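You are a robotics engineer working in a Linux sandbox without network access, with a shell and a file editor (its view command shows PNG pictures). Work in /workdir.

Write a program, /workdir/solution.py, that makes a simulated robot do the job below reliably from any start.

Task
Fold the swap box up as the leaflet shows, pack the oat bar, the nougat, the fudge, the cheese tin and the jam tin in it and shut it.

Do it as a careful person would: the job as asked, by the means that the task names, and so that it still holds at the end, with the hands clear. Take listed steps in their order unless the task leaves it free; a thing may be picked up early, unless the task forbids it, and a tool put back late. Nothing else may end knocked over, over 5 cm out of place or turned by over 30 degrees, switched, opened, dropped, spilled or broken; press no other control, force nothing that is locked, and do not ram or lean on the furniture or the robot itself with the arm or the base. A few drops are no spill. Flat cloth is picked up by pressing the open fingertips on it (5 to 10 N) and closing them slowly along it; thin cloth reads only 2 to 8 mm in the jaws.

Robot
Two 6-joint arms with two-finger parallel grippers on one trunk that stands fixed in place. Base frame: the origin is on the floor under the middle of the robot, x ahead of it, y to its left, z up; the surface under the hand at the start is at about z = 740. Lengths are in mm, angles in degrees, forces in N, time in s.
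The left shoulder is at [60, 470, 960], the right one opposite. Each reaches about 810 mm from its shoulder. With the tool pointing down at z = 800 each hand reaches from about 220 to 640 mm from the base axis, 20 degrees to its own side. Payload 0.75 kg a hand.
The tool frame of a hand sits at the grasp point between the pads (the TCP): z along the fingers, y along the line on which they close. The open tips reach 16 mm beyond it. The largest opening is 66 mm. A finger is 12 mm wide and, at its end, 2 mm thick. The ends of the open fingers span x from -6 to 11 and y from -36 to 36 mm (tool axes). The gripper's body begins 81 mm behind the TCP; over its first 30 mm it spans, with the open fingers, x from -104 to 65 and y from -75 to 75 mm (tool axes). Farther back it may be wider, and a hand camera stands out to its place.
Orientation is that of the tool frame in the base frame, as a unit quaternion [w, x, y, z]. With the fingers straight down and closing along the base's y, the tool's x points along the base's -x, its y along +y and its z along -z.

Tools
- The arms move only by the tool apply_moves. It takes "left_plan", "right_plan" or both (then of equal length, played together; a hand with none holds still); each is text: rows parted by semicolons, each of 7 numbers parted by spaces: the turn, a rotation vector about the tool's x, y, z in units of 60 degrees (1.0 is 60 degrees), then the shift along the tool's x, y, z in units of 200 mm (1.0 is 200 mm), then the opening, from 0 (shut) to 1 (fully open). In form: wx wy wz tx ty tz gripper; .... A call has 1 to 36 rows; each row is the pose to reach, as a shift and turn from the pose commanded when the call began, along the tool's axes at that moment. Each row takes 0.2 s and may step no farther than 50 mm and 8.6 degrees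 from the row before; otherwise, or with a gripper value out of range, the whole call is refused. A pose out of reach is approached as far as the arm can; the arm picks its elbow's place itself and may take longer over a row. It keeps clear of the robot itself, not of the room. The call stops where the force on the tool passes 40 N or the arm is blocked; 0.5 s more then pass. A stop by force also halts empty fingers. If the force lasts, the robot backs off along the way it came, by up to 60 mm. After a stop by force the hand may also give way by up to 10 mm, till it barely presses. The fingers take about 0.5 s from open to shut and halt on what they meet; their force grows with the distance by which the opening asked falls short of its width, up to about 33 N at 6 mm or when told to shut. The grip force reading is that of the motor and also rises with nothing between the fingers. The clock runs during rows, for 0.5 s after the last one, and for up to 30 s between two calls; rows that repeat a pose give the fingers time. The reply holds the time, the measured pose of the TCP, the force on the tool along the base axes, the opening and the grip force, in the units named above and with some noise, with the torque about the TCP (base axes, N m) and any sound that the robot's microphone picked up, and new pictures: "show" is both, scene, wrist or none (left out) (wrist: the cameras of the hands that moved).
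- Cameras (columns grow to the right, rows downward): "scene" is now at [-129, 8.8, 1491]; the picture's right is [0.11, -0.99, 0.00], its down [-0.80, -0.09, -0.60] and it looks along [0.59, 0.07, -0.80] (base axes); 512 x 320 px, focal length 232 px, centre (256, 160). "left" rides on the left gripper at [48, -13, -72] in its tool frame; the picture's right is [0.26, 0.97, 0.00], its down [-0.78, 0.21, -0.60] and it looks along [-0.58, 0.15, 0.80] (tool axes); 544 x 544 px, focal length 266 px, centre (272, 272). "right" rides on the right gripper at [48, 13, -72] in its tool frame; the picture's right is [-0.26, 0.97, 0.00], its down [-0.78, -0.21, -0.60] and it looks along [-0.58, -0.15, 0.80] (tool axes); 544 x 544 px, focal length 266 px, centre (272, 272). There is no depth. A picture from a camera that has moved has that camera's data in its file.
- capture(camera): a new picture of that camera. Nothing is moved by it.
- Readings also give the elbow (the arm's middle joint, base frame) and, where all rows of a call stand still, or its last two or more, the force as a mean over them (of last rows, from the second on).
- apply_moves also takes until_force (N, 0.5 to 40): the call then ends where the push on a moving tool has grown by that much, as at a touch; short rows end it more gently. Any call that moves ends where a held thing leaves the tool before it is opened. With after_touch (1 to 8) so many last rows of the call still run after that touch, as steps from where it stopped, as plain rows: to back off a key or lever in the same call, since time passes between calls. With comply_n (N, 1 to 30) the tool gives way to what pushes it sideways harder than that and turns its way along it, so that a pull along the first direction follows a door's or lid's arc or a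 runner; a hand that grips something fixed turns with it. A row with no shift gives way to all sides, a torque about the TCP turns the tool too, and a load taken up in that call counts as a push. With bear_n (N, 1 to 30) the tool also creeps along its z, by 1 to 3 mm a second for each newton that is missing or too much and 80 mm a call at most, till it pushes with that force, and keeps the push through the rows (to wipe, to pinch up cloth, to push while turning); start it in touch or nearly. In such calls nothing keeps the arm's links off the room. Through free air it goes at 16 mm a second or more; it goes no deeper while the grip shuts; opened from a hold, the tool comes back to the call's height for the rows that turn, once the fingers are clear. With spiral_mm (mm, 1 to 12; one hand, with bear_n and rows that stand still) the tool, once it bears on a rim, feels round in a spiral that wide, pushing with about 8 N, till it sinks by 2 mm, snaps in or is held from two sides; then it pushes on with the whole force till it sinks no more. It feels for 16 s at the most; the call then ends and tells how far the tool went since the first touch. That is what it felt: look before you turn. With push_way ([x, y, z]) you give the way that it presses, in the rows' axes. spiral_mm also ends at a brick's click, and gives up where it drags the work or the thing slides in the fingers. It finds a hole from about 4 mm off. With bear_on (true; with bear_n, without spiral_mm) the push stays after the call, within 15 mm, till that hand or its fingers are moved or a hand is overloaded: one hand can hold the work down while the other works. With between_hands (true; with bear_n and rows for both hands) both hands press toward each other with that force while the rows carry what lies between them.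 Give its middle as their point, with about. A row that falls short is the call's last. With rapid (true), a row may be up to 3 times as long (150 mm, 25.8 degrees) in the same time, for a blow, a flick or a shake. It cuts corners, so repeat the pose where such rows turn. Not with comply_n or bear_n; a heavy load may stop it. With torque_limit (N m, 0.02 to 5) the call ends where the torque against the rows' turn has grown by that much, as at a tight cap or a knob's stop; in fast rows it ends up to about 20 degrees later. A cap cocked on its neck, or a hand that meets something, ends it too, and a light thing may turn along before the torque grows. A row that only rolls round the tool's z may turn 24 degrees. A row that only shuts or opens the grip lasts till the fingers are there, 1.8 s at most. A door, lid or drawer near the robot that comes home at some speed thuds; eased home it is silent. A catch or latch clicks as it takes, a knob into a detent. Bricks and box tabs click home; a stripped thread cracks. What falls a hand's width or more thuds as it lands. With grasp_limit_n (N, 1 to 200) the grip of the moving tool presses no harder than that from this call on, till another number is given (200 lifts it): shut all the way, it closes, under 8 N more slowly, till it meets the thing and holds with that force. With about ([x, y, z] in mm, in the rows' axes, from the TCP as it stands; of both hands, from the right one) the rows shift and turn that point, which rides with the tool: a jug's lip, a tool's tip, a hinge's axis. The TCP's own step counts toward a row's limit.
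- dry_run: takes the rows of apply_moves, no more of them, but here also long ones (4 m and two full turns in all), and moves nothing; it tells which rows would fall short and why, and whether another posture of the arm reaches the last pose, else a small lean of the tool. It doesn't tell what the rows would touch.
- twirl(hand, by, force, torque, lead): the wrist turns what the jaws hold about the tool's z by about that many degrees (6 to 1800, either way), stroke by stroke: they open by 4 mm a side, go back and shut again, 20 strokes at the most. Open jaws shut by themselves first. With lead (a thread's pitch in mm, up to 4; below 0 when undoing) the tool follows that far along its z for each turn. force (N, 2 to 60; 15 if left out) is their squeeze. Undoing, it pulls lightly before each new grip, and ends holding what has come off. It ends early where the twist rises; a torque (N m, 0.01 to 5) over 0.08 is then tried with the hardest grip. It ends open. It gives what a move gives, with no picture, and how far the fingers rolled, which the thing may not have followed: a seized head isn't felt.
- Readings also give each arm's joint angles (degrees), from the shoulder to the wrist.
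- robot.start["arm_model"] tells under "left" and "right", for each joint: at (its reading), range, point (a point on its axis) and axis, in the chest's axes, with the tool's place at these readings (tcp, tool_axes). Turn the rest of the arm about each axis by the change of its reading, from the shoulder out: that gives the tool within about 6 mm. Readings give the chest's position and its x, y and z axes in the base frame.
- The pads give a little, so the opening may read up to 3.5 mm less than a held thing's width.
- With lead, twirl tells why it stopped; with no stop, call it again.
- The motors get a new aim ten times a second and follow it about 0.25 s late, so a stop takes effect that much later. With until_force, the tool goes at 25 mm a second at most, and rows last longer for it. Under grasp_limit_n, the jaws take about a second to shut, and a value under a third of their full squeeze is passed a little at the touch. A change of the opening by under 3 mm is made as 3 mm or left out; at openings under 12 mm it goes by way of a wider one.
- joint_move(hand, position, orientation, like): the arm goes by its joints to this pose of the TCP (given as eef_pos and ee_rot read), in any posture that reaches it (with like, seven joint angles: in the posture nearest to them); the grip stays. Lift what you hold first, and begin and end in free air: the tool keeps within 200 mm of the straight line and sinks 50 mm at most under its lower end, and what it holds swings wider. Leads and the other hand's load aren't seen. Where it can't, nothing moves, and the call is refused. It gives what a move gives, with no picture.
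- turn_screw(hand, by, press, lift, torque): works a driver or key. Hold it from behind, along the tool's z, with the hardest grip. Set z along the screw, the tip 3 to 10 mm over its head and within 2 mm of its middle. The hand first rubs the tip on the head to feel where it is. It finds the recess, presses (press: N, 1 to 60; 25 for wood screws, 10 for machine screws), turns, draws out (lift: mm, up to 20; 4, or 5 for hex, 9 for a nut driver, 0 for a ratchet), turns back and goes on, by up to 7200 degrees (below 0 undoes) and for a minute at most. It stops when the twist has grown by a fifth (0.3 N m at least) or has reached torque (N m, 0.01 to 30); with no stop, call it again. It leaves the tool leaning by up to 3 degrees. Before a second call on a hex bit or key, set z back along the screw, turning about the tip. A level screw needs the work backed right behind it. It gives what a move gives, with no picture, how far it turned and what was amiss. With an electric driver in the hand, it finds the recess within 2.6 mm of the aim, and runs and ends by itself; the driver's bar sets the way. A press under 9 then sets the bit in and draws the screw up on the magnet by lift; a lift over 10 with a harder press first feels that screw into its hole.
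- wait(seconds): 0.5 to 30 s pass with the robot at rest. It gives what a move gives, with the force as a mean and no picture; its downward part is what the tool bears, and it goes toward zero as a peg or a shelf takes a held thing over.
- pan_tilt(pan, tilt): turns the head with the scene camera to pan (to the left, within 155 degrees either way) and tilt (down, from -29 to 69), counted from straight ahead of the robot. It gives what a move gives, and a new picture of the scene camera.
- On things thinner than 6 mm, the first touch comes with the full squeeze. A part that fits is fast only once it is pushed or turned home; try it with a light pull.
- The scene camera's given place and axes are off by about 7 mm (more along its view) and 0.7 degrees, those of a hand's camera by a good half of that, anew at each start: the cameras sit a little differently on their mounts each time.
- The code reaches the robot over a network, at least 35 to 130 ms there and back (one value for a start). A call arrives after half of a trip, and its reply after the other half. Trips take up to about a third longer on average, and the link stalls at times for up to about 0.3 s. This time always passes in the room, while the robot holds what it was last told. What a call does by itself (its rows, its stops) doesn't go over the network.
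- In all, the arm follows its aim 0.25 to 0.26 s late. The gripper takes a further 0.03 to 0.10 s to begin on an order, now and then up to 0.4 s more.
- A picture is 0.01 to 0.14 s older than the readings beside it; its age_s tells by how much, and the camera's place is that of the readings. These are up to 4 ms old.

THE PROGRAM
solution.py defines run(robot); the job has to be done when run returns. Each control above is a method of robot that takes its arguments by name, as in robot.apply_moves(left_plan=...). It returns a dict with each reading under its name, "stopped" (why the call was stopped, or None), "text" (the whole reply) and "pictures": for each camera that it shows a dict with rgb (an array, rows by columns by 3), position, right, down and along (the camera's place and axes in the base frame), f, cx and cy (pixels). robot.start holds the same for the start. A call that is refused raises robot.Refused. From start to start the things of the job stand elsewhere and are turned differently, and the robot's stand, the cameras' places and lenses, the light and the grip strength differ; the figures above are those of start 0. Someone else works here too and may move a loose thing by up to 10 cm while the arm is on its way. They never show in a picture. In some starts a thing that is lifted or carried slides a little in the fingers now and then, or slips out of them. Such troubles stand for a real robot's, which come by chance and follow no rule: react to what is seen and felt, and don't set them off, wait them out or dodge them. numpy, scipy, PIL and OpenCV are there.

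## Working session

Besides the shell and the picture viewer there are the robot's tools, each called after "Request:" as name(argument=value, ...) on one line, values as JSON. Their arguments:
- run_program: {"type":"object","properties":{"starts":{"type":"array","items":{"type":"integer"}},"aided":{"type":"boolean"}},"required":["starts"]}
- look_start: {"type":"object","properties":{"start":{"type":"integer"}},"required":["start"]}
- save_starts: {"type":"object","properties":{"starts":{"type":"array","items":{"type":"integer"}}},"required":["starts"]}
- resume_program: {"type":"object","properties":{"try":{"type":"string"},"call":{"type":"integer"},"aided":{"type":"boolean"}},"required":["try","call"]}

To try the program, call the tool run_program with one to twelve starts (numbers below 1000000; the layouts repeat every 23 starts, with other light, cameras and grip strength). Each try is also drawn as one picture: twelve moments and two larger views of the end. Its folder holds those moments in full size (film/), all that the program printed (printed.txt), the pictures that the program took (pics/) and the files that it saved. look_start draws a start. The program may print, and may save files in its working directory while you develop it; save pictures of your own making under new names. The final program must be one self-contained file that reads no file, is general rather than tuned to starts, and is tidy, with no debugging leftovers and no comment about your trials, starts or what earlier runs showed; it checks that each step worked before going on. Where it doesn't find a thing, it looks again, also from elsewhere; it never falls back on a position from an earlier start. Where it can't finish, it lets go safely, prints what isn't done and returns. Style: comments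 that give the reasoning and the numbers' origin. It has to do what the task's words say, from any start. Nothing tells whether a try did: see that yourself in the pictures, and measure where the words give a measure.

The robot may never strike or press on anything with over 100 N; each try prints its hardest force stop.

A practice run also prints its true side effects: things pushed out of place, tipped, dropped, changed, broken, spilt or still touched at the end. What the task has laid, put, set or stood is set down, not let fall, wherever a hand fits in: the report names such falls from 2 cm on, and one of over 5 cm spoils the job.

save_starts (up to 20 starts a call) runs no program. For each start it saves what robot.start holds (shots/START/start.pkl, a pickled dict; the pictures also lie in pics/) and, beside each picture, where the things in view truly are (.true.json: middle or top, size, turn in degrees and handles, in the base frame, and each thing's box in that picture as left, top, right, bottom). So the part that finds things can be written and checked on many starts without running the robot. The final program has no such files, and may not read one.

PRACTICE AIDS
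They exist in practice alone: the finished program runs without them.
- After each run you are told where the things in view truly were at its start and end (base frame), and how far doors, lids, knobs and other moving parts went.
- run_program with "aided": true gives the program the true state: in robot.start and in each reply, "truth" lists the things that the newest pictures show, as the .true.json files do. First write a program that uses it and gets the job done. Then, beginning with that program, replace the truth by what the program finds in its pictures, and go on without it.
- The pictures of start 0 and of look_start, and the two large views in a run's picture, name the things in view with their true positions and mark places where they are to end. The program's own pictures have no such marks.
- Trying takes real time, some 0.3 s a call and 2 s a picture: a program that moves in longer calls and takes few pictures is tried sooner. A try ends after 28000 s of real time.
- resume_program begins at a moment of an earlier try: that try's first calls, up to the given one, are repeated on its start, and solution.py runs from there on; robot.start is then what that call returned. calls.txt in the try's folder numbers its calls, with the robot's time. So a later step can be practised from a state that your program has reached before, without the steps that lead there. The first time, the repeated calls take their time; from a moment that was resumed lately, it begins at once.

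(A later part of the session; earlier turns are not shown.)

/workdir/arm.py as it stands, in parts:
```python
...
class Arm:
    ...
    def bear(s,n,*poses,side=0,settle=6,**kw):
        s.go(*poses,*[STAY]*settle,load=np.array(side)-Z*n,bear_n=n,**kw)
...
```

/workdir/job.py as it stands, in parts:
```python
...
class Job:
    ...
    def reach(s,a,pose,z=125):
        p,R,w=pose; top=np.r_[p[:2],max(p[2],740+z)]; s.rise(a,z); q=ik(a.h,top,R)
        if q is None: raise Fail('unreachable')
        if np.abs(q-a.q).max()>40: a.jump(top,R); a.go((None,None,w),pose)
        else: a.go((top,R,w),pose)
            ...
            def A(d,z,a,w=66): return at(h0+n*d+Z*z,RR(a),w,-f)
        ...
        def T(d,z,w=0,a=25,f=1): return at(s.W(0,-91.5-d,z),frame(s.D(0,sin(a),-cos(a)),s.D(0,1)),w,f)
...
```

```bash
cd /workdir; cat lib.py arm.py
```

```text
import numpy as np, cv2, pickle
from scipy.spatial.transform import Rotation as Rot
np.set_printoptions(precision=1,suppress=True,linewidth=200)
def q2R(q): return Rot.from_quat([q[1],q[2],q[3],q[0]]).as_matrix()
def R2q(R):
    q=Rot.from_matrix(R).as_quat(); return [q[3],q[0],q[1],q[2]]
def unit(v): v=np.array(v,float); return v/np.linalg.norm(v)
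def rot(ax,deg): return Rot.from_rotvec(unit(ax)*np.radians(deg)).as_matrix()
def frame(z,y):
    z=unit(z); y=np.array(y,float); y=unit(y-z*(y@z)); return np.c_[np.cross(y,z),y,z]
DOWN=frame([0,0,-1],[0,1,0])
class Bot:
    def __init__(s,robot):
        s.r=robot; s.last=robot.start
        s.cmd={h:[s.pos(h),s.R(h)] for h in('left','right')}
        s.grip={h:min(1,s.last[h+'_grip_width']/66) for h in('left','right')}
    def pos(s,h): return np.array(s.last[h+'_eef_pos'],float)
    def R(s,h): return q2R(s.last[h+'_ee_rot'])
    def F(s,h): return np.array(s.last[h+'_force'],float)
    def rows(s,h,path):
        p0,R0=s.cmd[h]; out=[]
        for p,R,g in path:
            w=np.degrees(Rot.from_matrix(R0.T@R).as_rotvec())/60; t=R0.T@(p-p0)/200
            out.append(' '.join('%.5f'%v for v in [*w,*t,g]))
        return ';'.join(out)
    def interp(s,h,wps,step=40,ang=8,n=None):
        p0,R0=s.cmd[h]; g0=s.grip[h]; path=[]
        for p,R,g in wps:
            p=p0 if p is None else np.array(p,float); R=R0 if R is None else R; g=g0 if g is None else g
            rv=Rot.from_matrix(R0.T@R).as_rotvec()
            k=n or max(1,int(np.ceil(max(np.linalg.norm(p-p0)/step,np.degrees(np.linalg.norm(rv))/ang))))
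            for i in range(1,k+1): path.append((p0+(p-p0)*i/k,R0@Rot.from_rotvec(rv*i/k).as_matrix(),g))
            p0,R0,g0=p,R,g
        return path
    def play(s,paths,show=None,**kw):
        n=max(len(p) for p in paths.values())
        paths={h:p+[p[-1]]*(n-len(p)) for h,p in paths.items()}
        for a in range(0,n,36):
            args={h+'_plan':s.rows(h,p[a:a+36]) for h,p in paths.items()}
            if show and a+36>=n: args['show']=show
            s.last=s.r.apply_moves(**args,**kw)
            for h,p in paths.items():
                e=p[a:a+36][-1]; s.cmd[h]=[e[0],e[1]]; s.grip[h]=e[2]
            if s.last['stopped']:
                print('STOPPED',s.last['stopped'])
                for h in paths: s.cmd[h]=[s.pos(h),s.R(h)]
                break
        return s.last
    def go(s,h,p=None,R=None,g=None,step=40,ang=8,**kw):
        return s.play({h:s.interp(h,[(p,R,g)],step,ang)},**kw)
    def rep(s,h,tag=''):
        print(tag,h,'t',s.last['t'],'pos',s.pos(h),'err',s.pos(h)-s.cmd[h][0],'rerr',np.degrees(Rot.from_matrix(s.R(h)@s.cmd[h][1].T).as_rotvec()),'F',s.F(h),'w',s.last[h+'_grip_width'],s.last[h+'_grip_force'],'J',s.last[h+'_joint angles'])
def camR(h,look,up):
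    """tool orientation so the hand camera looks along `look` with picture-up toward `up`"""
    sg=1 if h=='left' else -1
    C=np.c_[[0.26*sg,0.97,0],[-0.78,0.21*sg,-0.6],[-0.58,0.15*sg,0.8]]
    U,_,V=np.linalg.svd(C); C=U@V
    a=unit(look); d=-np.array(up,float); d=unit(d-a*(a@d))
    return np.c_[np.cross(d,a),d,a]@C.T
def campos(h): return np.array([48,-13 if h=='left' else 13,-72.])
SIDE={'left':1,'right':-1}
L1,L2,L3,OFF=305.94,300.,200.,11.31
def ik(h,p,R,flip=False):
    """joint angles (deg): yaw(left +), shoulder, elbow, roll, pitch, twist; None if out of reach"""
    w=np.array(p)-R[:,2]*L3-[60,470*SIDE[h],960]
    r=np.hypot(w[0],w[1]); az=np.arctan2(w[1],w[0]); d=np.hypot(r,w[2])
    if d>L1+L2-.5 or d<60: return None
    a=np.arccos((L1**2+d*d-L2**2)/(2*L1*d)); up=np.arctan2(w[2],r)+a
    j2=90-np.degrees(up)-OFF
    el=np.degrees(np.arctan2(w[2]-L1*np.sin(up),r-L1*np.cos(up))); j4=90-j2-el
    B=rot([0,0,1],np.degrees(az))@rot([0,1,0],-el)
    M=B.T@R@np.array([[0,0,-1],[0,1,0],[1,0,0]])@rot([1,0,0],0)
    M=B.T@np.c_[R[:,2],R[:,1],-R[:,0]]
    j5,j6,j7=Rot.from_matrix(M).as_euler('XYX',degrees=True)
    if flip: j5,j6,j7=(j5+360)%360-180,-j6,(j7+360)%360-180
    return np.array([np.degrees(az),j2,j4,j5,j6,j7])
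def margin(h,p,R):
    j=ik(h,p,R)
    if j is None: return -99
    return min(65-j[1],j[2]-14,120-j[4],170-abs(j[5]))

def extra(r):
    return ' | '.join(l for l in r['text'].split('\n') if not l.startswith(('t:','left_','right_','chest','head','left joints','right joints','stops so')))
SH={'left side':'Ls','right side':'Rs','left front ear':'Lfe','right front ear':'Rfe','left back ear':'Lbe','right back ear':'Rbe','front wall':'fw','wall top':'wt','inner wall':'iw','back wall':'bw','lid':'lid','lid flap':'flap','left lid wing':'Lw','right lid wing':'Rw'}
def tr(r):
    o=[]
    for t in r.get('truth') or []:
        n=t['name']
        if n=='swap box': o.insert(0,f"box{[int(v) for v in t['centre']]}y{t['yaw']:.0f}t{t['tilt']:.0f}")
        elif n[9:] in SH and 'now' in t and abs(t["now"])>.7: o.append(f"{SH[n[9:]]}={t[chr(110)+chr(111)+chr(119)]:.0f}")
    return ' '.join(o)
def tipto(tip,R,g=0,f=0):
    """TCP for a fingertip at tip: f=+-1 picks a finger of the open hand"""
    return np.array(tip,float)-R@np.array([0,f*33*g,16.])
def fk(h,q,jac=False):
    S=np.array([60,470*SIDE[h],960.]); B0=rot([0,0,1],q[0]); a=np.radians(q[1]+OFF)
    E=S+B0@np.array([np.sin(a),0,np.cos(a)])*L1
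    B=B0@rot([0,1,0],q[1]+q[2]-90); Wp=E+B[:,0]*L2
    B5=B@rot([1,0,0],q[3]); M=B5@rot([0,1,0],q[4])@rot([1,0,0],q[5])
    R=np.c_[-M[:,2],M[:,1],M[:,0]]; p=Wp+R[:,2]*L3
    if not jac: return p,R
    ax=[np.array([0,0,1.]),B0[:,1],B0[:,1],B[:,0],B5[:,1],R[:,2]]; pt=[S,S,E,Wp,Wp,Wp]
    return np.array([np.r_[np.cross(x,p-o)/1000,x] for x,o in zip(ax,pt)]).T
def boxpose(r):
    """origin and yaw matrix from the truth (dev only)"""
    T={t['name']:t for t in r['truth']}; t=T['swap box']
    c=np.array(t['centre'][:2]); yaw=t['yaw']
    P={'left side':(-101.5,0),'right side':(101.5,0),'front wall':(0,-91.5),'back wall':(0,91.5)}
    A=[(0,0)];Bq=[c]
    for k,v in P.items():
        if 'swap box '+k in T: A.append(v); Bq.append(T['swap box '+k]['pivot'][:2])
    if len(A)>2:
        A=np.array(A,float);Bq=np.array(Bq,float); a=A-A.mean(0); q=Bq-Bq.mean(0)
        y2=np.degrees(np.arctan2((a[:,0]*q[:,1]-a[:,1]*q[:,0]).sum(),(a*q).sum())); yaw=np.clip(y2,yaw-.5,yaw+.5)
        c=Bq.mean(0)-rot([0,0,1],yaw)[:2,:2]@A.mean(0)
    return np.r_[c,740.],rot([0,0,1],yaw)
def hinge(r,k):
    for t in r.get('truth') or []:
        if SH.get(t['name'][9:])==k: return t['now']
    return np.nan
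from lib import *
import copy
Z=np.array([0,0,1.])
LAG_UP=np.array([-.13,.25,-.04,-.23,-.24,-.23]); LAG_DN=np.array([.12,1.68,.92,.23,.27,.25])
KP=np.array([60,400,400,90,150,60.])
class Fail(Exception): pass
def lag(q,d,press=0):
    re=np.sin(np.radians(q[1]+OFF))*1.02; rw=np.sin(np.radians(q[1]+q[2]))
    up=LAG_UP.copy(); dn=LAG_DN.copy(); up[1]=.2+.1*re; dn[1]=.07+1.35*re+1.13*rw; dn[2]=.07+.9*rw
    dn[1:3]=up[1:3]+(dn-up)[1:3]*np.clip(1-press/22,0,1)
    return (up+dn)/2+(up-dn)/2*d
def near(h,p,R,q0):
    best=None
    for f in (False,True):
        q=ik(h,p,R,f)
        if q is None: raise Fail(f'unreachable {h} {p}')
        q[[3,5]]+=360*np.round((q0[[3,5]]-q[[3,5]])/360)
        if best is None or np.abs(q-q0).sum()<np.abs(best-q0).sum(): best=q
    return best
def at(tip,R,w=0,f=0): return np.array(tip,float)-R@np.array([0,f*w/2,16.]),R,w
def between(a,b,step,turn):
    rv=Rot.from_matrix(a[1].T@b[1]).as_rotvec()
    n=max(1,int(np.ceil(max(np.linalg.norm(b[0]-a[0])/step,np.degrees(np.linalg.norm(rv))/turn))))
    return [(a[0]+(b[0]-a[0])*k/n,a[1]@Rot.from_rotvec(rv*k/n).as_matrix(),a[2]+(b[2]-a[2])*k/n if n>1 and b[2]>0 else b[2]) for k in range(1,n+1)]
STAY=(None,None,None)
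class Arm:
    def __init__(s,bot,h): s.b=bot; s.h=h; s.limit=200; s.reset(); s.way=np.zeros(6)
    def reset(s): s.want=s.cmd=(s.p,s.R,min(66,s.w)); s.load=np.zeros(3)
    p=property(lambda s:np.array(s.b.last[s.h+'_eef_pos'],float))
    R=property(lambda s:q2R(s.b.last[s.h+'_ee_rot']))
    F=property(lambda s:np.array(s.b.last[s.h+'_force'],float))
    w=property(lambda s:s.b.last[s.h+'_grip_width'])
    def tip(s,f=0): return s.p+s.R@[0,f*s.w/2,16]
    @property
    def q(s):
        j=s.b.last[s.h+'_joint angles']; k=-SIDE[s.h]
        return near(s.h,s.p,s.R,np.array([k*j[0],j[1],j[3],k*j[4],j[5],k*j[6]]))
    def go(s,*poses,step=30,turn=7,load=None,limit=None,**kw):
        path=[s.want]
        for pose in poses or [STAY]:
            path+=between(path[-1],[o if n is None else n for o,n in zip(path[-1],pose)],step,turn)
        load=s.load if load is None else np.array(load,float)+np.zeros(3)
        ramp=3 if np.abs(load-s.load).max()>3 else 1
        path=path[1:]+[path[-1]]*(ramp+1-len(path))
        q0=near(s.h,*s.want[:2],s.q); cmds=[s.cmd]; lim=None; way=s.way
        for i,(p,R,w) in enumerate(path):
            q=near(s.h,p,R,q0); way=np.clip(way+(q-q0)/.15,-1,1); q0=q
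            F=s.load+(load-s.load)*min(1,(i+1)/ramp)
            aim=lambda F:q-lag(q,way,-F[2])+np.degrees(fk(s.h,q,True)[:3].T@F/KP)
            qc=aim(F); pc,Rc=fk(s.h,qc); dz=0
            if 'bear_n' in kw: dz=pc[2]-fk(s.h,aim(np.r_[F[:2],s.load[2]]))[0][2]
            if qc[1]>67 or qc[2]<13 or abs(qc[5])>170 or abs(qc[3])>170 or qc[4]>121: lim=qc
            cmds+=between(cmds[-1],(pc-Z*dz,Rc,w),48,8.4)
        if lim is not None: print('WARN LIMIT',s.b.n,s.h,lim)
        s.want=path[-1]; s.load=load; s.way=way
        if limit: kw['grasp_limit_n']=s.limit=limit
        for i in range(1,len(cmds),36):
            p0,R0,_=s.cmd; part=cmds[i:i+36]; s.cmd=part[-1]
            if 'bear_n' in kw: kw['push_way']=list(R0.T@-Z)
            kw[s.h+'_plan']=';'.join(' '.join('%.5f'%v for v in [*np.degrees(Rot.from_matrix(R0.T@R).as_rotvec())/60,*R0.T@(p-p0)/200,np.clip(w/66,0,1)]) for p,R,w in part)
            s.b.call('apply_moves',**kw)
        if 'bear_n' in kw: s.cmd=(s.cmd[0]+Z*dz,*s.cmd[1:]); s.sync()
        s.b.save()
    def sync(s):
        d=Z*(s.p[2]-s.want[0][2]); s.want=(s.want[0]+d,*s.want[1:]); s.cmd=(s.cmd[0]+d,*s.cmd[1:])
    def bear(s,n,*poses,side=0,settle=6,**kw):
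        s.go(*poses,*[STAY]*settle,load=np.array(side)-Z*n,bear_n=n,**kw)
    def by(s,d,**kw): s.go((s.want[0]+d,None,None),**kw)
    def jump(s,p,R):
        q=ik(s.h,p,R)
        if q is None: raise Fail('unreachable')
        s.way=np.sign(q-s.q); pc,Rc=fk(s.h,q-lag(q,s.way)); k=-SIDE[s.h]
        s.b.call('joint_move',hand=s.h,position=list(pc),orientation=R2q(Rc),like=[k*q[0],q[1],0,q[2],k*q[3],q[4],k*q[5]])
        s.want=(np.array(p,float),R,s.want[2]); s.cmd=(pc,Rc,s.want[2]); s.load=np.zeros(3); s.b.save()
class Bot:
    def __init__(s,robot):
        s.n=0; s.r=robot; s.last=robot.start; s.L=Arm(s,'left'); s.R=Arm(s,'right'); s.hist={}; s.mem={}
        if robot.start['t']>0:
            st=pickle.load(open(open('/workdir/resume.txt').read().strip()+'/state.pkl','rb'))
            k=min(st,key=lambda k:abs(st[k]['t']-robot.start['t'])); s.n=k
            for a in (s.L,s.R): a.want,a.cmd,a.way,a.load=st[k][a.h]
            s.hist={i:v for i,v in st.items() if i<=k}; s.mem=copy.deepcopy(st[k]['mem'])
    def call(s,name,**kw):
        s.last=getattr(s.r,name)(**kw); s.n+=1
        if extra(s.last): print('  !',s.n,extra(s.last)[:150])
        if s.last['stopped'] or 'out of reach' in s.last['text']:
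            s.L.reset(); s.R.reset(); s.save(); raise Fail('stopped')
    def save(s):
        s.hist[s.n]=copy.deepcopy({'t':s.last['t'],'mem':s.mem,'read':{k:v for k,v in s.last.items() if k not in('pictures','text')},**{a.h:(a.want,a.cmd,a.way,a.load) for a in(s.L,s.R)}})
        pickle.dump(s.hist,open('state.pkl','wb'))
    def snap(s,*cams):
        for c in cams: r=s.r.capture(camera=c)
        if 'truth' in r: s.last['truth']=r['truth']
        return r
```

```bash
cd /workdir; cat job.py solution.py
```

```text
from arm import *
import model,geo
sin=lambda a:np.sin(np.radians(a)); cos=lambda a:np.cos(np.radians(a))
def leanb(tilt,az,roll=0):
    """tool whose fingers lean by tilt toward azimuth az; roll 0: jaws level, big camera ahead"""
    r=rot(Z,az)[:,0]
    return frame(r*sin(tilt)-Z*cos(tilt),np.cross(Z,r))@rot(Z,roll)
class Job:
    def __init__(s,robot):
        s.b=Bot(robot); s.L,s.R=s.b.L,s.b.R; s.m=s.b.mem; s.fake=hasattr(type(robot),'fake'); s.ang=s.m.setdefault('ang',{})
        s.O,s.B=s.m.get('pose') or boxpose(s.b.last)
    def W(s,u,v,z=0): return s.O+s.B@np.array([u,v,z],float)
    def D(s,u,v,z=0): return s.B@np.array([u,v,z],float)
    def loc(s,p): return s.B.T@(p-s.O)
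    yaw=property(lambda s:np.degrees(np.arctan2(s.B[1,0],s.B[0,0])))
    def see(s,snap=None):
        if not s.fake:
            if snap: s.b.snap(*snap)
            for k in model.PANELS:
                a=hinge(s.b.last,k)
                if a==a: s.ang[k]=a
            if any(t['name']=='swap box' for t in s.b.last['truth']): s.O,s.B=boxpose(s.b.last)
        s.m['pose']=(s.O,s.B)
    def rep(s,tag,a=None,keys=None):
        s.see(); o=''
        if a: o=f"e{np.round(s.B.T@(a.p-a.want[0])).astype(int)} F{np.round(s.B.T@a.F).astype(int)} w{a.w:.0f}"
        C=model.cloud(s.ang)
        for x in (s.L,s.R):
            P,r=geo.spheres(x.h,x.p,x.R,x.w/66); P=(P[10:]-s.O)@s.B
            for k,c in C.items():
                d=(np.linalg.norm(P[:,None]-c[None],axis=2)-r[10:,None]).min()
                if d<6: print(f'  WARN {x.h} body near {k} {d:.0f} at {tag}')
        old=s.m.get('shown',{}); ch=' '.join(f'{k}={v:.0f}' for k,v in s.ang.items() if abs(v-old.get(k,0))>1.5 or keys and k in keys); s.m['shown']={k:v if abs(v-old.get(k,0))>1.5 else old.get(k,0) for k,v in s.ang.items()}
        if not s.fake: print(f'#{s.b.n} {tag} {o} box {s.O[0]:.0f},{s.O[1]:.0f},{s.yaw:.0f} {ch}')
    def rise(s,a,z=125):
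        if a.load[2]<-1: a.bear(2,(a.p,None,None),settle=4); a.by(Z*22,load=0,step=8); a.sync()
        if a.want[0][2]<740+z-5: a.go((np.r_[a.want[0][:2],740+z],None,None),load=0)
    def reach(s,a,pose,z=125):
        p,R,w=pose; top=np.r_[p[:2],max(p[2],740+z)]; s.rise(a,z); q=ik(a.h,top,R)
        if q is None: raise Fail('unreachable')
        if np.abs(q-a.q).max()>40: a.jump(top,R); a.go((None,None,w),pose)
        else: a.go((top,R,w),pose)
    def park(s,a): s.rise(a); a.jump(*{'left':([370,330,930],DOWN),'right':([370,-200,930],DOWN)}[a.h])
    def hold(s,a,u,v,tilt,az,roll,force=20):
        s.reach(a,at(s.W(u,v,14),leanb(tilt,az,roll))); a.bear(force,settle=9,bear_on=True)
        if s.fake: a.load=-Z*force
    def shift(s,a,pt,to,force=20):
        """slide the box with the holding hand till its point pt lies at to"""
        for attempt in range(2):
            s.see(); d=np.r_[to,740]-s.W(*pt)
            if np.linalg.norm(d)<5: break
            goal=a.p+d; a.bear(9,(goal,None,None),side=unit(d)*4,step=10,settle=2)
            for i in range(4):
                e=(goal-a.p)*[1,1,0]
                if np.linalg.norm(e)<3: break
                a.bear(9,(a.want[0]+e*.8,None,None),side=unit(d)*4,step=6,settle=1)
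            if s.fake: s.O=s.O+d
            a.bear(force,(a.p,None,None),bear_on=True); s.rep('shifted',a)
    def turn(s,yaw1=0):
        """the right hand is the pivot, the left swings the lid"""
        s.see()
        if abs(s.yaw-yaw1)<4: return
        s.R.bear(8,bear_on=True); s.hold(s.L,0,170,15,-40,0,force=10)
        for attempt in range(4):
            s.see(); d=yaw1-s.yaw
            if abs(d)<2: break
            c=s.R.tip(); p=s.L.want[0]; t=s.L.tip(); n=int(abs(d)/2)+1
            s.L.bear(12,*[(p+(rot(Z,d*k/n)-np.eye(3))@((t-c)*[1,1,0]),None,None) for k in range(1,n+1)],side=unit(np.cross(Z,t-c))*np.sign(d)*4,settle=2)
            if s.fake: s.B=rot(Z,d)@s.B; s.O=s.O+(rot(Z,d)-np.eye(3))@((s.O-c)*[1,1,0])
            s.rep('turned',s.L)
        s.R.bear(20,(s.R.p,None,None),bear_on=True); s.rise(s.L)
    def lift(s,H,name,h,n,length,f,P=21,N=10,cal=70,rest=20):
        """pinch-roll. returns the table height reading"""
        n=s.D(*n); ax=np.cross(n,Z); R0=frame(-Z,n*f); RR=lambda a:rot(ax,a)@R0
        a0=-(66-length)/2-1; hover=.2
        for attempt in range(5):
            h0=s.W(*h)
            def A(d,z,a,w=66): return at(h0+n*d+Z*z,RR(a),w,-f)
            def tip(k): t=H.tip(k*f)-h0; return np.array([t@n,t[2]])
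            if attempt==0:
                s.reach(H,A(-cal,24,-9)); H.bear(4); zB=tip(1)[1]-3
                H.go((H.want[0]+Z*10,None,66),A(-cal,zB+14,5),load=0); H.bear(4); zA=tip(-1)[1]
                if s.fake: zA,zB=3.8,1
                H.by(Z*14,load=0)
            t0=np.degrees(np.arcsin((zB+hover-zA)/66))
            H.go(A(a0,zA+14,t0),A(a0,zA+5,t0),step=15); H.bear(4,settle=4); H.bear(P)
            for i in range(3):
                e=tip(1)[1]-tip(-1)[1]-(zB+hover-zA)-.2
                if abs(e)<.35 or s.fake: break
                t0-=np.clip(e,-2,2)/1.15; H.bear(P,A(a0,tip(-1)[1],t0),settle=2)
            g=length-10; pre=f'zA{zA:.1f} zB{zB:.1f} t{t0:.1f} A{tip(-1)} B{tip(1)}'
            H.go(*[(None,None,g)]*6,limit=N)
            w=H.w if not s.fake else length+4; dA,z=tip(-1) if not s.fake else (-4,4); ok=w>length-6; pre+=f' > A{dA:.0f} w{w:.0f}'
            if ok:
                H.bear(P,*[(*A(dA,z,t0+a,w)[:2],g) for a in (.7,1.4,2.1,3,4.5,6)],settle=0)
                ok=H.w>length-6 or s.fake; pre+=f' > A{tip(-1)[0]:.0f} w{H.w:.0f}'
            if ok:
                if not s.fake: w=H.w; dA,z=tip(-1)
                H.bear(P,*[(*A(dA,z,a,w)[:2],g) for a in np.linspace(t0+11,44,7)],settle=0)
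                ok=H.w>length-7 or s.fake
            s.rep(f'roll {pre} > A{tip(-1)}',H)
            p=H.p; R=H.want[1]; q=p+Z+R[:,1]*f*(66-H.w)/2
            H.go((p,None,g),(p,None,g),(p+Z,None,g),(q,None,66),STAY,STAY,(q-R[:,2]*30,None,66),A(-16,55,0),load=0,limit=200); H.sync()
            s.see()
            if s.fake or (s.ang[name]+(name=='iw')*s.ang['wt']>rest): return zB
            if s.ang[name]<2: hover-=.4
        raise Fail('lift')
    def crease(s,name,h,n,length,goal,f):
        """lift a panel off the table and fold it over. h: point on the hinge, n: outward; f: finger (+-1) that is outermost"""
        H=s.L; zB=s.lift(H,name,h,n,length,f,rest=15); n=s.D(*n); R0=frame(-Z,n*f); h0=s.W(*h); k=length/49
        def Bf(d,z,w=66): return at(h0+n*d+Z*(z+zB),R0,w,f)
        def arc(t,r,w=66): return Bf(r*k*cos(t)+1.5*sin(t),1.5+r*k*sin(t)-1.5*cos(t),w)
        H.go(Bf(length+9,45),Bf(length+9,4))
        s.R.bear(22,side=n*4,settle=2,bear_on=True)
        H.go(Bf(45*k,8*k),Bf(35*k,22*k),Bf(22*k,30*k),arc(75,35),arc(90,35,55),arc(110,37,40),step=8,load=-n*5)
        H.go(*[arc(t,40,30) for t in np.linspace(120,min(goal,150),4)],step=8,load=-n*4-Z*10)
        if goal>150: H.bear(18,arc(goal,40,30),step=5)
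        s.rep('over',H)
        H.go(*[arc(t,38,30) for t in np.linspace(goal,70,6)],Bf(30,65,30),step=15,load=0); H.sync()
        s.R.bear(20,(s.R.p,None,None),settle=2,bear_on=True)
        if s.fake: s.ang[name]=.59*(goal-16)
        s.rep(name)
    def ear(s,H,su,sv,tilt=0,goal=165,r=34,z=25):
        name={-1:'L',1:'R'}[su]+{-1:'f',1:'b'}[sv]+'e'; s.see(); k=su*sv
        T=rot(np.cross(Z,unit([*(s.W(su*101,sv*88)[:2]-[60,470*SIDE[H.h]]),0])),-tilt)
        def P(e,side=82,w=0): return at(s.W(su*(101.5+35/np.tan(np.radians(side))-r*sin(e)),sv*(88+r*cos(e)),z),T@frame(-Z,s.D(k*cos(e),sin(e))),w)
        e0=s.ang.get(name,0); s0=s.ang.get(name[0]+'s',72)
        p=P(e0,s0,36); s.reach(H,(p[0]+Z*35,*p[1:]))
        H.go(p,P(e0),STAY,STAY,step=12,limit=200)
        H.go(*[P(e) for e in np.linspace(e0,goal,23)[1:]],turn=8.2); s.rep('earmax',H)
        p=P(95,78,24)
        H.go(*[P(e) for e in np.linspace(goal,95,10)[1:]],p,p,(p[0]+Z*35,None,None),(p[0]+Z*70,None,None),turn=8.2)
        if s.fake: s.ang[name]=85
        s.rep(name)
    def front(s,last):
        H=s.R; s.see()
        def T(d,z,w=0,a=25,f=1): return at(s.W(0,-91.5-d,z),frame(s.D(0,sin(a),-cos(a)),s.D(0,1)),w,f)
        def P(fw,top,w=0,a=25,r=42):
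            return T(49*cos(fw)+7*cos(fw+top/2)+(r-7)*cos(fw+top)+2*sin(fw+top),1.5+49*sin(fw)+7*sin(fw+top/2)+(r-7)*sin(fw+top)-2*cos(fw+top),w,a)
        if not last:
            s.reach(H,T(116,14)); H.bear(2); z=s.loc(H.tip())[2] if not s.fake else 0; s.rep(f'table{z:.1f}',H)
            H.go(T(116,z+1.5),T(103,z+1.5),T(98,z+6),T(92,z+17),T(82,z+32),T(68,z+44),step=6,load=s.D(0,2)); s.rep('up1',H)
            H.go(*[P(a,60) for a in range(20,91,10)],step=8); s.rep('up2',H)
            H.go(P(90,75),P(90,90),step=8); s.rep('up3',H)
            H.go(P(90,60),P(75,50),P(55,40),T(70,90),step=12,load=0)
            if s.fake: s.ang.update(fw=44,wt=17,iw=17)
        else:
            s.reach(H,T(65,72))
            H.go(*[P(a,45) for a in range(40,71,10)],P(80,55,30),P(90,65,60),P(90,80,60),step=8,load=s.D(0,2)); s.rep('up',H)
            H.go(P(90,95,52,22),P(90,110,46,16,40),step=6,load=-Z*4); s.rep('down1',H)
            H.go(P(90,125,39,10,38),P(90,140,32,5,37),P(90,155,24,0,36),step=5); s.rep('down2',H)
            p=at(s.W(0,-88,14),frame(-Z,s.D(0,1)))
            H.go(p,STAY,STAY,STAY,STAY,load=0); s.rep('squeezed',H)
            H.go((None,None,30),STAY,STAY,(p[0]+Z*70,None,None))
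            if s.fake: s.ang.update(fw=90,wt=90,iw=90,Ls=90,Rs=90)
        s.rep('front')
import sys,os; sys.path.insert(0,'/workdir')
from job import *
def run(robot):
    j=Job(robot); L,R=j.L,j.R
    def stage(k):
        if j.m.get('done',0)>=k: return False
        j.k=k; return True
    def done(): j.m['done']=j.k; j.b.save(); print('== stage',j.k,'ends at call',j.b.n)
    if stage(1):
        j.park(L); j.hold(R,0,-64,38,90,-45); j.shift(R,(0,0),(412,118)); j.turn(); done()
    if stage(2):
        j.see(['scene']); j.shift(R,(-101.5,62),(312,180))
        j.crease('Ls',(-101.5,62),(-1,0),49,148,1); j.rise(L); j.shift(R,(101.5,62),(483,182))
        j.crease('Rs',(101.5,62),(1,0),49,148,1); j.rise(L); done()
    if stage(3):
        j.shift(R,(0,0),(392,120)); j.ear(L,1,1); j.ear(L,-1,1); done()
    if stage(4):
        j.hold(R,55,-150,45,90,-100); j.ear(L,-1,-1); done()
    if stage(5):
        j.park(L); j.hold(R,-30,-145,44,85,150); j.shift(R,(101.5,-88),(426,60)); j.ear(L,1,-1,6); done()
    if stage(6):
        j.rise(L); j.park(R); j.lift(L,'iw',(0,-147.4),(0,-1),45.6,-1,cal=68,rest=8); done()
    if stage(7):
        j.hold(L,0,40,30,-60,0); j.front(False); j.rise(R); j.shift(L,(0,0),(340,85)); done()
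    if stage(8):
        j.front(True); j.rise(R); done()
```

```bash
cd /workdir; cat fake.py model.py geo.py vis.py mont.py hist.py; cat runs/035_start0/printed.txt; ls runs/035_start0
```

```text
"""offline stand-in: follows commands exactly, warns on reach / joint limits / hand clearance"""
import sys,os,json,copy; sys.path.insert(0,'/workdir')
from geo import *
class Fake:
    class Refused(Exception): pass
    fake=True
    def __init__(s,start=0):
        s.start=pickle.load(open(f'/workdir/shots/{start}/start.pkl','rb'))
        s.start['truth']=json.load(open(f'/workdir/shots/{start}/pics/000_scene.true.json'))['things']
        s.st={h:[np.array(s.start[h+'_eef_pos']),q2R(s.start[h+'_ee_rot']),1.] for h in SIDE}; s.n=0; s.t=0; s.log=[]; s.q={h:ik(h,*s.st[h][:2]) for h in SIDE}
    def chk(s,w):
        from arm import near
        for h in SIDE:
            p,R,g=s.st[h]
            if ik(h,p,R) is None: w['reach '+h]=p; continue
            q=s.q[h]=near(h,p,R,s.q[h])
            if q[1]>68 or q[2]<11 or abs(q[3])>175 or q[4]>122 or q[4]<-100 or abs(q[5])>172: w['joint '+h]=q
            P,r=spheres(h,p,R,g); z=(P[10:,2]-r[10:]).min()-740
            if z<10: w['table '+h]=min(z,w.get('table '+h,99))
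            d=np.hypot(np.maximum(P[:,0]-175,0),np.maximum(P[:,2]-833,0))-r
            if d.min()<8: w['deck '+h]=min(d.min(),w.get('deck '+h,99))
        s.log.append((s.n,copy.deepcopy(s.st)))
        d=gap(*[spheres(h,*s.st[h]) for h in SIDE])
        if d<15: w['hands']=min(d,w.get('hands',99))
    def rep(s,w):
        s.n+=1
        if w: print('  WARN call',s.n,{k:np.round(v,0) for k,v in w.items()})
        r=dict(s.start); r.update(stopped=None,text='',t=s.t)
        for h in SIDE:
            p,R,g=s.st[h]; q=s.q[h]; k=-SIDE[h]
            r.update({h+'_eef_pos':p,h+'_ee_rot':R2q(R),h+'_grip_width':66*g,h+'_joint angles':[k*q[0],q[1],0,q[2],k*q[3],q[4],k*q[5]]})
        return r
    def apply_moves(s,left_plan=None,right_plan=None,**kw):
        pl={h:np.array([[float(v) for v in r.split()] for r in t.split(';')]) for h,t in(('left',left_plan),('right',right_plan)) if t}
        s0=copy.deepcopy(s.st); w={}
        for i in range(len(next(iter(pl.values())))):
            for h,rows in pl.items():
                p,R,g=s0[h]; r=rows[i]; s.st[h]=[p+R@r[3:6]*200,R@Rot.from_rotvec(np.radians(r[:3]*60)).as_matrix(),r[6]]
                if 'bear_n' in kw:
                    p,R,g=s.st[h]; p[2]+=743-min((p+R@[0,k*33*g,16])[2] for k in(-1,1))
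            s.chk(w); s.t+=.2
        s.t+=.5
        return s.rep(w)
    def joint_move(s,hand,position,orientation,like=None):
        k=-SIDE[hand]; s.st[hand][:2]=np.array(position),q2R(orientation); s.q[hand]=np.array([k*like[0],like[1],like[3],k*like[4],like[5],k*like[6]]); w={}; s.chk(w); s.t+=2
        return s.rep(w)
    def capture(s,camera): return dict(s.start)
    def wait(s,seconds): return s.rep({})
    def pan_tilt(s,**kw): return s.rep({})
if __name__=='__main__':
    import runpy,builtins
    os.makedirs('/tmp/fk',exist_ok=True); os.chdir('/tmp/fk')
    pr=print
    if 'v' not in sys.argv: builtins.print=lambda *a,**k: pr(*a,**k) if a and ('WARN' in str(a[0]) or '==' in str(a[0])) else None
    f=Fake(int(sys.argv[1]) if len(sys.argv)>1 else 0); runpy.run_path('/workdir/solution.py')['run'](f); pr('calls',f.n,'t',f.t); pickle.dump(f.log,open('/tmp/fk/log.pkl','wb'))
from lib import *
def _m(P): return [(-u,v) for u,v in P]
def _sym(P): return P+_m(P)[::-1]
EAR=[(103,88),(103,144),(139,144),(148,135),(148,88)]
WING=[(96,146),(120,152),(133,168),(137,190),(137,300),(130,311),(96,311)]
# name: parent, point on hinge, outward direction, outline (flat layout)
PANELS={'base':(None,None,None,_sym([(101.5,-91.5),(101.5,91.5)])),
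 'Rs':('base',(101.5,0),(1,0),[(101.5,-88),(150.5,-88),(150.5,88),(101.5,88)]),
 'Ls':('base',(-101.5,0),(-1,0),_m([(101.5,-88),(150.5,-88),(150.5,88),(101.5,88)])),
 'Rbe':('Rs',(125,88),(0,1),EAR),'Lbe':('Ls',(-125,88),(0,1),_m(EAR)),
 'Rfe':('Rs',(125,-88),(0,-1),[(u,-v) for u,v in EAR]),'Lfe':('Ls',(-125,-88),(0,-1),[(-u,-v) for u,v in EAR]),
 'fw':('base',(0,-91.5),(0,-1),_sym([(101.5,-91.5),(101.5,-140.5)])),
 'wt':('fw',(0,-140.5),(0,-1),_sym([(98,-140.5),(98,-147.4)])),
 'iw':('wt',(0,-147.4),(0,-1),_sym([(98,-147.4),(98,-193),(73,-193),(73,-196),(38,-196),(38,-193)])),
 'bw':('base',(0,91.5),(0,1),_sym([(101.5,91.5),(101.5,140.7)])),
 'lid':('bw',(0,140.7),(0,1),_sym([(96,140.7),(96,313)])),
 'flap':('lid',(0,313),(0,1),_sym([(93,313),(93,340),(83,355)])),
 'Rw':('lid',(96,230),(1,0),WING),'Lw':('lid',(-96,230),(-1,0),_m(WING))}
def frames(ang):
    T={}
    for k,(par,h,n,_) in PANELS.items():
        if par is None: T[k]=(np.eye(3),np.zeros(3)); continue
        R=rot([n[1],-n[0],0],ang.get(k,0)); h=np.r_[h,1.5]; R0,t0=T[par]
        T[k]=(R0@R,R0@(h-R@h)+t0)
    return T
def cloud(ang,st=8):
    out={}
    for k,(R,t) in frames(ang).items():
        P=np.array(PANELS[k][3],float); lo,hi=P.min(0),P.max(0)
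        U,V=np.meshgrid(np.linspace(lo[0],hi[0],int((hi[0]-lo[0])/st)+2),np.linspace(lo[1],hi[1],int((hi[1]-lo[1])/st)+2))
        out[k]=np.c_[U.ravel(),V.ravel(),U.ravel()*0+1.5]@R.T+t
    return out
from lib import *
def spheres(h,p,R,g):
    w=33*g; S=[]
    for s in(-1,1):
        for z,r in((11,5),(-3,9),(-22,15),(-45,20),(-68,18)): S.append((0,s*(w+r*.45),z,r))
    S+=[(0,y,-93,16) for y in range(-60,61,20)]
    S+=[(0,0,-125,36),(0,0,-150,36),(-83,0,-122,29),(-52,0,-135,22),(52,-13*SIDE[h],-80,15),(30,-13*SIDE[h],-85,10),(0,0,-185,35),(0,0,-215,35)]
    S=np.array(S,float); P=p+S[:,:3]@R.T; r=S[:,3]
    q=ik(h,p,R)
    if q is not None:
        a=np.radians(q[1]+OFF); E=np.array([60,470*SIDE[h],960.])+rot([0,0,1],q[0])@np.array([np.sin(a),0,np.cos(a)])*L1
        Wp=p-R[:,2]*200; P=np.r_[P,[Wp+(E-Wp)*k/6 for k in range(1,7)]]; r=np.r_[r,[28]*6]
    return P,r
def gap(a,b):
    (P,r),(Q,s)=a,b
    return (np.linalg.norm(P[:,None]-Q[None],axis=2)-r[:,None]-s[None]).min()
import json,cv2,numpy as np
from lib import *
from mont import mont
def load(f):
    d=json.load(open(f[:-4]+'.json')); d={k:np.array(v) for k,v in d.items()}; d['rgb']=cv2.imread(f)[:,:,::-1].copy(); return d
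def proj(c,P):
    d=np.asarray(P,float)-c['position']; z=d@c['along']
    return np.stack([c['cx']+c['f']*(d@c['right'])/z,c['cy']+c['f']*(d@c['down'])/z],-1)
def ray(c,u,v): return c['along']+c['right']*(u-c['cx'])/c['f']+c['down']*(v-c['cy'])/c['f']
def onz(c,u,v,z):
    d=ray(c,u,v); return c['position']+d*(z-c['position'][2])/d[2]
def ortho(c,o,ex,ey,xr,yr,s):
    X,Y=np.meshgrid(np.arange(xr[0],xr[1],1/s),np.arange(yr[0],yr[1],1/s))
    P=np.array(o)+X[...,None]*np.array(ex)+Y[...,None]*np.array(ey)
    uv=proj(c,P).astype(np.float32)
    return cv2.remap(c['rgb'][:,:,::-1],uv[...,0]-.5,uv[...,1]-.5,cv2.INTER_CUBIC)
def grid(im,xr,yr,s,st=20):
    im=im.copy()
    for x in range(int(np.ceil(xr[0]/st))*st,xr[1],st):
        X=int((x-xr[0])*s); cv2.line(im,(X,0),(X,8),(0,0,255)); cv2.putText(im,str(x),(X-10,20),0,.33,(0,0,255))
        for y in range(int(np.ceil(yr[0]/st))*st,yr[1],st): cv2.circle(im,(X,int((y-yr[0])*s)),1,(0,0,255),-1)
    for y in range(int(np.ceil(yr[0]/st))*st,yr[1],st):
        Y=int((y-yr[0])*s); cv2.putText(im,str(y),(0,Y+4),0,.33,(0,0,255))
    return im
import sys,cv2,numpy as np
def mont(files,out,cols=3,scale=1.0,labels=None):
    ims=[cv2.imread(f) if isinstance(f,str) else f for f in files]
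    ims=[cv2.resize(i,None,fx=scale,fy=scale,interpolation=cv2.INTER_CUBIC if scale>1 else cv2.INTER_AREA) for i in ims]
    h=max(i.shape[0] for i in ims);w=max(i.shape[1] for i in ims)
    rows=(len(ims)+cols-1)//cols
    M=np.zeros((rows*h,cols*w,3),np.uint8)
    for k,i in enumerate(ims):
        r,c=divmod(k,cols);M[r*h:r*h+i.shape[0],c*w:c*w+i.shape[1]]=i
        l=labels[k] if labels else (files[k][-28:] if isinstance(files[k],str) else str(k))
        cv2.putText(M,l,(c*w+3,r*h+14),0,0.45,(0,255,255),1)
    cv2.imwrite(out,M)
if __name__=='__main__':
    mont(sys.argv[4:],sys.argv[1],int(sys.argv[2]),float(sys.argv[3]))
import sys; from lib import *
def show(run,h,a,b):
    st=pickle.load(open(run+'/state.pkl','rb'))
    for k in range(a,b+1):
        if k not in st: continue
        r=st[k]['read']; O,B=boxpose(r); p=np.array(r[h+'_eef_pos']); R=q2R(r[h+'_ee_rot']); w=r[h+'_grip_width']
        print(k,'f+',B.T@(p+R@[0,w/2,16]-O),'f-',B.T@(p+R@[0,-w/2,16]-O),'F',np.round(B.T@r[h+'_force']).astype(int),'M',np.round(B.T@r[h+'_moment']*100).astype(int),'w',w,r[h+'_grip_force'],tr(r))
if __name__=='__main__':
    import glob
    show(glob.glob('runs/%03d_*'%int(sys.argv[1]))[0] if sys.argv[1].isdigit() else sys.argv[1],{'l':'left','r':'right'}[sys.argv[2]],int(sys.argv[3]),int(sys.argv[4]))
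#6 shifted e[-2 -1  0] F[-5 -7 24] w0 box 413,116,4 
#11 turned e[-8 -1  0] F[-11   2   9] w0 box 421,118,2 
#12 turned e[-7 -1  0] F[-12   3  14] w0 box 424,118,1 
== stage 1 ends at call 16
#19 shifted e[0 0 0] F[-5 -4 25] w0 box 418,120,0 
#30 roll zA6.0 zB1.1 t-4.0 A[-9.2  5.8] B[56.2  1.3] > A11 w45 > A12 w39 > A[11.9  3.7] e[2 2 0] F[-5  7 31] w39 box 418,120,0 
#35 roll zA6.0 zB1.1 t-4.4 A[-10.6   6.5] B[54.3  1.4] > A13 w41 > A[13.1  4. ] e[-10   1  -1] F[-11   7  24] w41 box 421,118,-0 
#40 roll zA6.0 zB1.1 t-4.7 A[-10.7   7.2] B[54.6  1.7] > A13 w41 > A[13.5  3.9] e[-10   2  -2] F[-8  4 32] w41 box 421,118,-0 
#45 roll zA6.0 zB1.1 t-5.1 A[-9.1  7.4] B[56.2  1.5] > A15 w41 > A[15.3  4.4] e[-12   2  -2] F[-8  3 28] w41 box 421,119,-0 
#51 roll zA6.0 zB1.1 t-5.1 A[-9.   7.3] B[56.   1.5] > A15 w41 > A[14.6  4.2] e[-11   2  -2] F[-10   6  35] w41 box 421,119,-0 
Traceback (most recent call last):
  File "solution.py", line 13, in run
    j.crease('Ls',(-101.5,62),(-1,0),49,148,1); j.rise(L); j.shift(R,(101.5,62),(483,182))
    ~~~~~~~~^^^^^^^^^^^^^^^^^^^^^^^^^^^^^^^^^^
  File "/workdir/job.py", line 110, in crease
    H=s.L; zB=s.lift(H,name,h,n,length,f,rest=15); n=s.D(*n); R0=frame(-Z,n*f); h0=s.W(*h); k=length/49
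              ~~~~~~^^^^^^^^^^^^^^^^^^^^^^^^^^^^^
  File "/workdir/job.py", line 107, in lift
    raise Fail('lift')
arm.Fail: lift
calls.txt
film
film.png
pics
printed.txt
solution.py
state.pkl
```

View /workdir/start0/pics/000_scene.png

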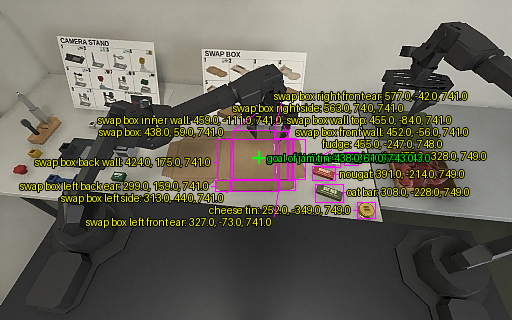

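```bash
cd /workdir; python3 hist.py 35 l 20 30; sed -n 20,32p runs/035_start0/calls.txt | cut -c1-160
```

```text
20 f+ [-64.   62.7 109. ] f- [-64.   62.7 109. ] F [-4  5 -1] M [-18 -21  -4] w 0.0 25.6 box[418, 120, 741]y0t0
21 f+ [-96.9  61.4  13.6] f- [-31.8  61.5  24. ] F [ 1 -2  3] M [15 17  5] w 65.9 0.0 box[418, 120, 741]y0t0
22 f+ [-98.2  63.    4.1] f- [-33.1  62.8  14.3] F [-2  2 11] M [19 46  4] w 65.9 0.3 box[418, 120, 741]y0t0
23 f+ [-95.8  63.9  20.5] f- [-30.1  63.7  14.8] F [-5  5  2] M [-7 -9  0] w 65.9 0.1 box[418, 120, 741]y0t0
24 f+ [-96.2  63.2  11.9] f- [-30.6  63.3   6. ] F [-1  2  2] M [-15 -12   3] w 65.9 0.1 box[418, 120, 741]y0t0
25 f+ [-93.8  61.9  28.1] f- [-28.1  62.4  22.4] F [ 5 -4 -4] M [ 8 22 -1] w 65.9 0.2 box[418, 120, 741]y0t0
26 f+ [-156.5   62.2    7.9] f- [-90.7  62.1  12.8] F [ 1 -2  3] M [10 16  7] w 65.9 0.0 box[418, 120, 741]y0t0
27 f+ [-157.9   64.1    1.3] f- [-92.1  63.8   5.7] F [0 1 9] M [23 41  3] w 65.9 0.2 box[418, 120, 741]y0t0
28 f+ [-157.7   64.3    1.3] f- [-92.3  63.9   5.8] F [-2  2 21] M [ -7  64 -12] w 65.5 0.0 box[418, 120, 741]y0t0
29 f+ [-157.3   64.4    1.4] f- [-112.4   62.9    3.9] F [-9  5 26] M [ -4  50 -19] w 45.0 8.6 box[418, 120, 741]y0t0
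30 f+ [-152.3   63.7    4.7] f- [-113.4   63.4    3.7] F [-5  7 31] M [-11 -72  -4] w 38.9 0.0 box[418, 120, 741]y0t0
20 33.9 s apply_moves
21 36.7 s joint_move
22 38.7 s apply_moves
23 40.5 s apply_moves
24 41.6 s apply_moves
25 43.5 s apply_moves
26 44.6 s apply_moves
27 46.4 s apply_moves
28 47.8 s apply_moves
29 49.5 s apply_moves
30 56.1 s apply_moves
31 58.0 s apply_moves
32 60.6 s apply_moves
```

```bash
cd /workdir; python3 - <<'E'
import re
s=open('arm.py').read()
s=s.replace("    def by(s,d,**kw)","""    def land(s,n=4):
        for i in range(5):
            z=s.p[2]; s.bear(n,settle=9 if i==0 else 4)
            if abs(s.p[2]-z)<.3: return
    def by(s,d,**kw)""")
open('arm.py','w').write(s)
s=open('job.py').read()
s=s.replace("s.reach(H,A(-cal,24,-9)); H.bear(4); zB","s.reach(H,A(-cal,24,-9)); H.land(); zB").replace("A(-cal,zB+14,5),load=0); H.bear(4); zA","A(-cal,zB+11,6),load=0); H.land(); zA")
s=s.replace("H.bear(4,settle=4); H.bear(P)","H.bear(4,settle=6); H.bear(P)")
s=s.replace("            if s.ang[name]<2: hover-=.4\n","            if s.ang[name]<2: hover+=.4 if dA>4 else -.4\n")
s=s.replace("s.reach(H,T(116,14)); H.bear(2);","s.reach(H,T(116,14)); H.land(2);")
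open('job.py','w').write(s)
E
python3 fake.py 0
```

```text
== stage 1 ends at call 17
== stage 2 ends at call 69
== stage 3 ends at call 83
== stage 4 ends at call 95
== stage 5 ends at call 112
== stage 6 ends at call 131
== stage 7 ends at call 146
== stage 8 ends at call 153
calls 153 t 275.1999999999954
```

Request:
run_program(starts=[0], aided=true)

```text
start 0: the program crashed; ended at 135 s after 60 calls; force stops 0; side effects: swap box is still touched; picture: runs/036_start0/film.png
truly, at the start (base frame, mm): swap box middle [438.0, 59.0, 741.0], turned 7.0 degrees; oat bar middle [308.0, -228.0, 749.0], turned -107.0 degrees; swap box inside top [438.0, 61.0, 743.0], turned 7.0 degrees; nougat middle [391.0, -214.0, 749.0], turned -106.0 degrees; fudge middle [455.0, -247.0, 748.0], turned -93.0 degrees; cheese tin middle [252.0, -349.0, 749.0], turned -81.0 degrees; jam tin middle [475.0, -328.0, 749.0], turned -88.0 degrees; swap box left side middle [313.0, 44.0, 741.0], turned to 0.0 degrees (shut 90.0, open 0.0); swap box left front ear middle [327.0, -73.0, 741.0], turned to -0.0 degrees (shut 90.0, open 0.0); swap box front wall middle [452.0, -56.0, 741.0], turned to -0.0 degrees (shut 90.0, open 0.0); swap box wall top middle [455.0, -84.0, 741.0], turned to -0.0 degrees (shut 90.0, open 0.0); swap box left back ear middle [299.0, 159.0, 741.0], turned to 0.0 degrees (shut 90.0, open 0.0); swap box inner wall middle [459.0, -111.0, 741.0], turned to 0.0 degrees (shut 90.0, open 0.0); swap box back wall middle [424.0, 175.0, 741.0], turned to -0.0 degrees (shut 90.0, open 0.0); swap box right side middle [563.0, 74.0, 741.0], turned to 0.0 degrees (shut 90.0, open 0.0); swap box right front ear middle [577.0, -42.0, 741.0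], turned to -0.0 degrees (shut 90.0, open 0.0)
truly, at the end (base frame, mm): swap box middle [422.0, 116.0, 741.0], turned -1.0 degrees; oat bar middle [308.0, -228.0, 749.0], turned -107.0 degrees; swap box inside top [422.0, 118.0, 743.0], turned -1.0 degrees; nougat middle [391.0, -214.0, 749.0], turned -106.0 degrees; fudge middle [455.0, -247.0, 748.0], turned -93.0 degrees; cheese tin middle [252.0, -349.0, 749.0], turned -81.0 degrees; jam tin middle [475.0, -328.0, 749.0], turned -88.0 degrees; swap box front wall middle [420.0, 0.0, 742.0], turned to 0.3 degrees (shut 90.0, open 0.0); swap box wall top middle [420.0, -28.0, 742.0], turned to -0.0 degrees (shut 90.0, open 0.0); swap box left back ear middle [298.0, 234.0, 742.0], turned to 0.5 degrees (shut 90.0, open 0.0); swap box left side middle [296.0, 118.0, 741.0], turned to 0.0 degrees (shut 90.0, open 0.0); swap box inner wall middle [419.0, -56.0, 742.0], turned to -0.0 degrees (shut 90.0, open 0.0); swap box left front ear middle [294.0, 1.0, 742.0], turned to 0.4 degrees (shut 90.0, open 0.0); swap box right front ear middle [546.0, -4.0, 742.0], turned to 0.1 degrees (shut 90.0, open 0.0); swap box back wall middle [424.0, 232.0, 742.0], turned to 0.0 degrees (shut 90.0, open 0.0); swap box right side middle [548.0, 114.0, 742.0], turned to 0.3 degrees (shut 90.0, open 0.0)
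truly, parts that move: swap box left side turns from 90 (shut) to 0 (open) degrees: 0 at the start, 0 to 4.4 on the way, 0 at the end; swap box left front ear turns from 90 (shut) to 0 (open) degrees: -0 at the start, -0 to 0.4 on the way, 0.4 at the end; swap box front wall turns from 90 (shut) to 0 (open) degrees: -0 at the start, -0 to 0.3 on the way, 0.3 at the end; swap box wall top turns from 90 (shut) to 0 (open) degrees: -0 at the start, -0 to -0 on the way, -0 at the end; swap box left back ear turns from 90 (shut) to 0 (open) degrees: 0 at the start, 0 to 0.5 on the way, 0.5 at the end; swap box inner wall turns from 90 (shut) to 0 (open) degrees: 0 at the start, 0 to 0 on the way, -0 at the end; swap box back wall turns from 90 (shut) to 0 (open) degrees: -0 at the start, -0 to 0.1 on the way, 0 at the end; swap box right side turns from 90 (shut) to 0 (open) degrees: 0 at the start, 0 to 0.3 on the way, 0.3 at the end
#6 shifted e[-1  0  0] F[-2 -3 23] w0 box 416,116,5 
#11 turned e[-8  0  0] F[-10   1   8] w0 box 422,116,2 
#12 turned e[-7 -1  0] F[-9  0 12] w0 box 426,115,1 
== stage 1 ends at call 16
#19 shifted e[0 0 0] F[ 1  2 24] w0 box 417,120,-0 
#33 roll zA3.9 zB1.1 t-2.2 A[-10.1   3.9] B[55.7  1.4] > A-7 w63 > A-7 w55 > A[-6.9  6. ] e[6 1 0] F[ 0  2 25] w38 box 416,120,-0 
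#40 roll zA3.9 zB1.1 t-2.6 A[-8.9  4.3] B[57.   1.2] > A-0 w56 > A0 w48 > A[-0.3  6. ] e[4 1 0] F[-2  3 30] w37 box 417,119,-0 
#46 roll zA3.9 zB1.1 t-2.9 A[-6.8  4.6] B[59.   1.4] > A4 w54 > A5 w41 > A[5.5 3.7] e[5 2 0] F[-1  5 28] w41 box 417,119,-0 
#52 roll zA3.9 zB1.1 t-2.6 A[-4.9  4.4] B[60.6  1.4] > A2 w58 > A3 w40 > A[2.9 3.8] e[8 1 0] F[ 3  2 25] w40 box 419,118,-0 
#58 roll zA3.9 zB1.1 t-2.9 A[-4.6  4.8] B[61.3  1.4] > A8 w53 > A9 w41 > A[8.8 3.7] e[4 2 0] F[ 0  6 27] w41 box 421,117,-1 
Traceback (most recent call last):
  File "solution.py", line 13, in run
    j.crease('Ls',(-101.5,62),(-1,0),49,148,1); j.rise(L); j.shift(R,(101.5,62),(483,182))
    ~~~~~~~~^^^^^^^^^^^^^^^^^^^^^^^^^^^^^^^^^^
  File "/workdir/job.py", line 110, in crease
    H=s.L; zB=s.lift(H,name,h,n,length,f,rest=15); n=s.D(*n); R0=frame(-Z,n*f); h0=s.W(*h); k=length/49
              ~~~~~~^^^^^^^^^^^^^^^^^^^^^^^^^^^^^
  File "/workdir/job.py", line 107, in lift
    raise Fail('lift')
arm.Fail: lift
```

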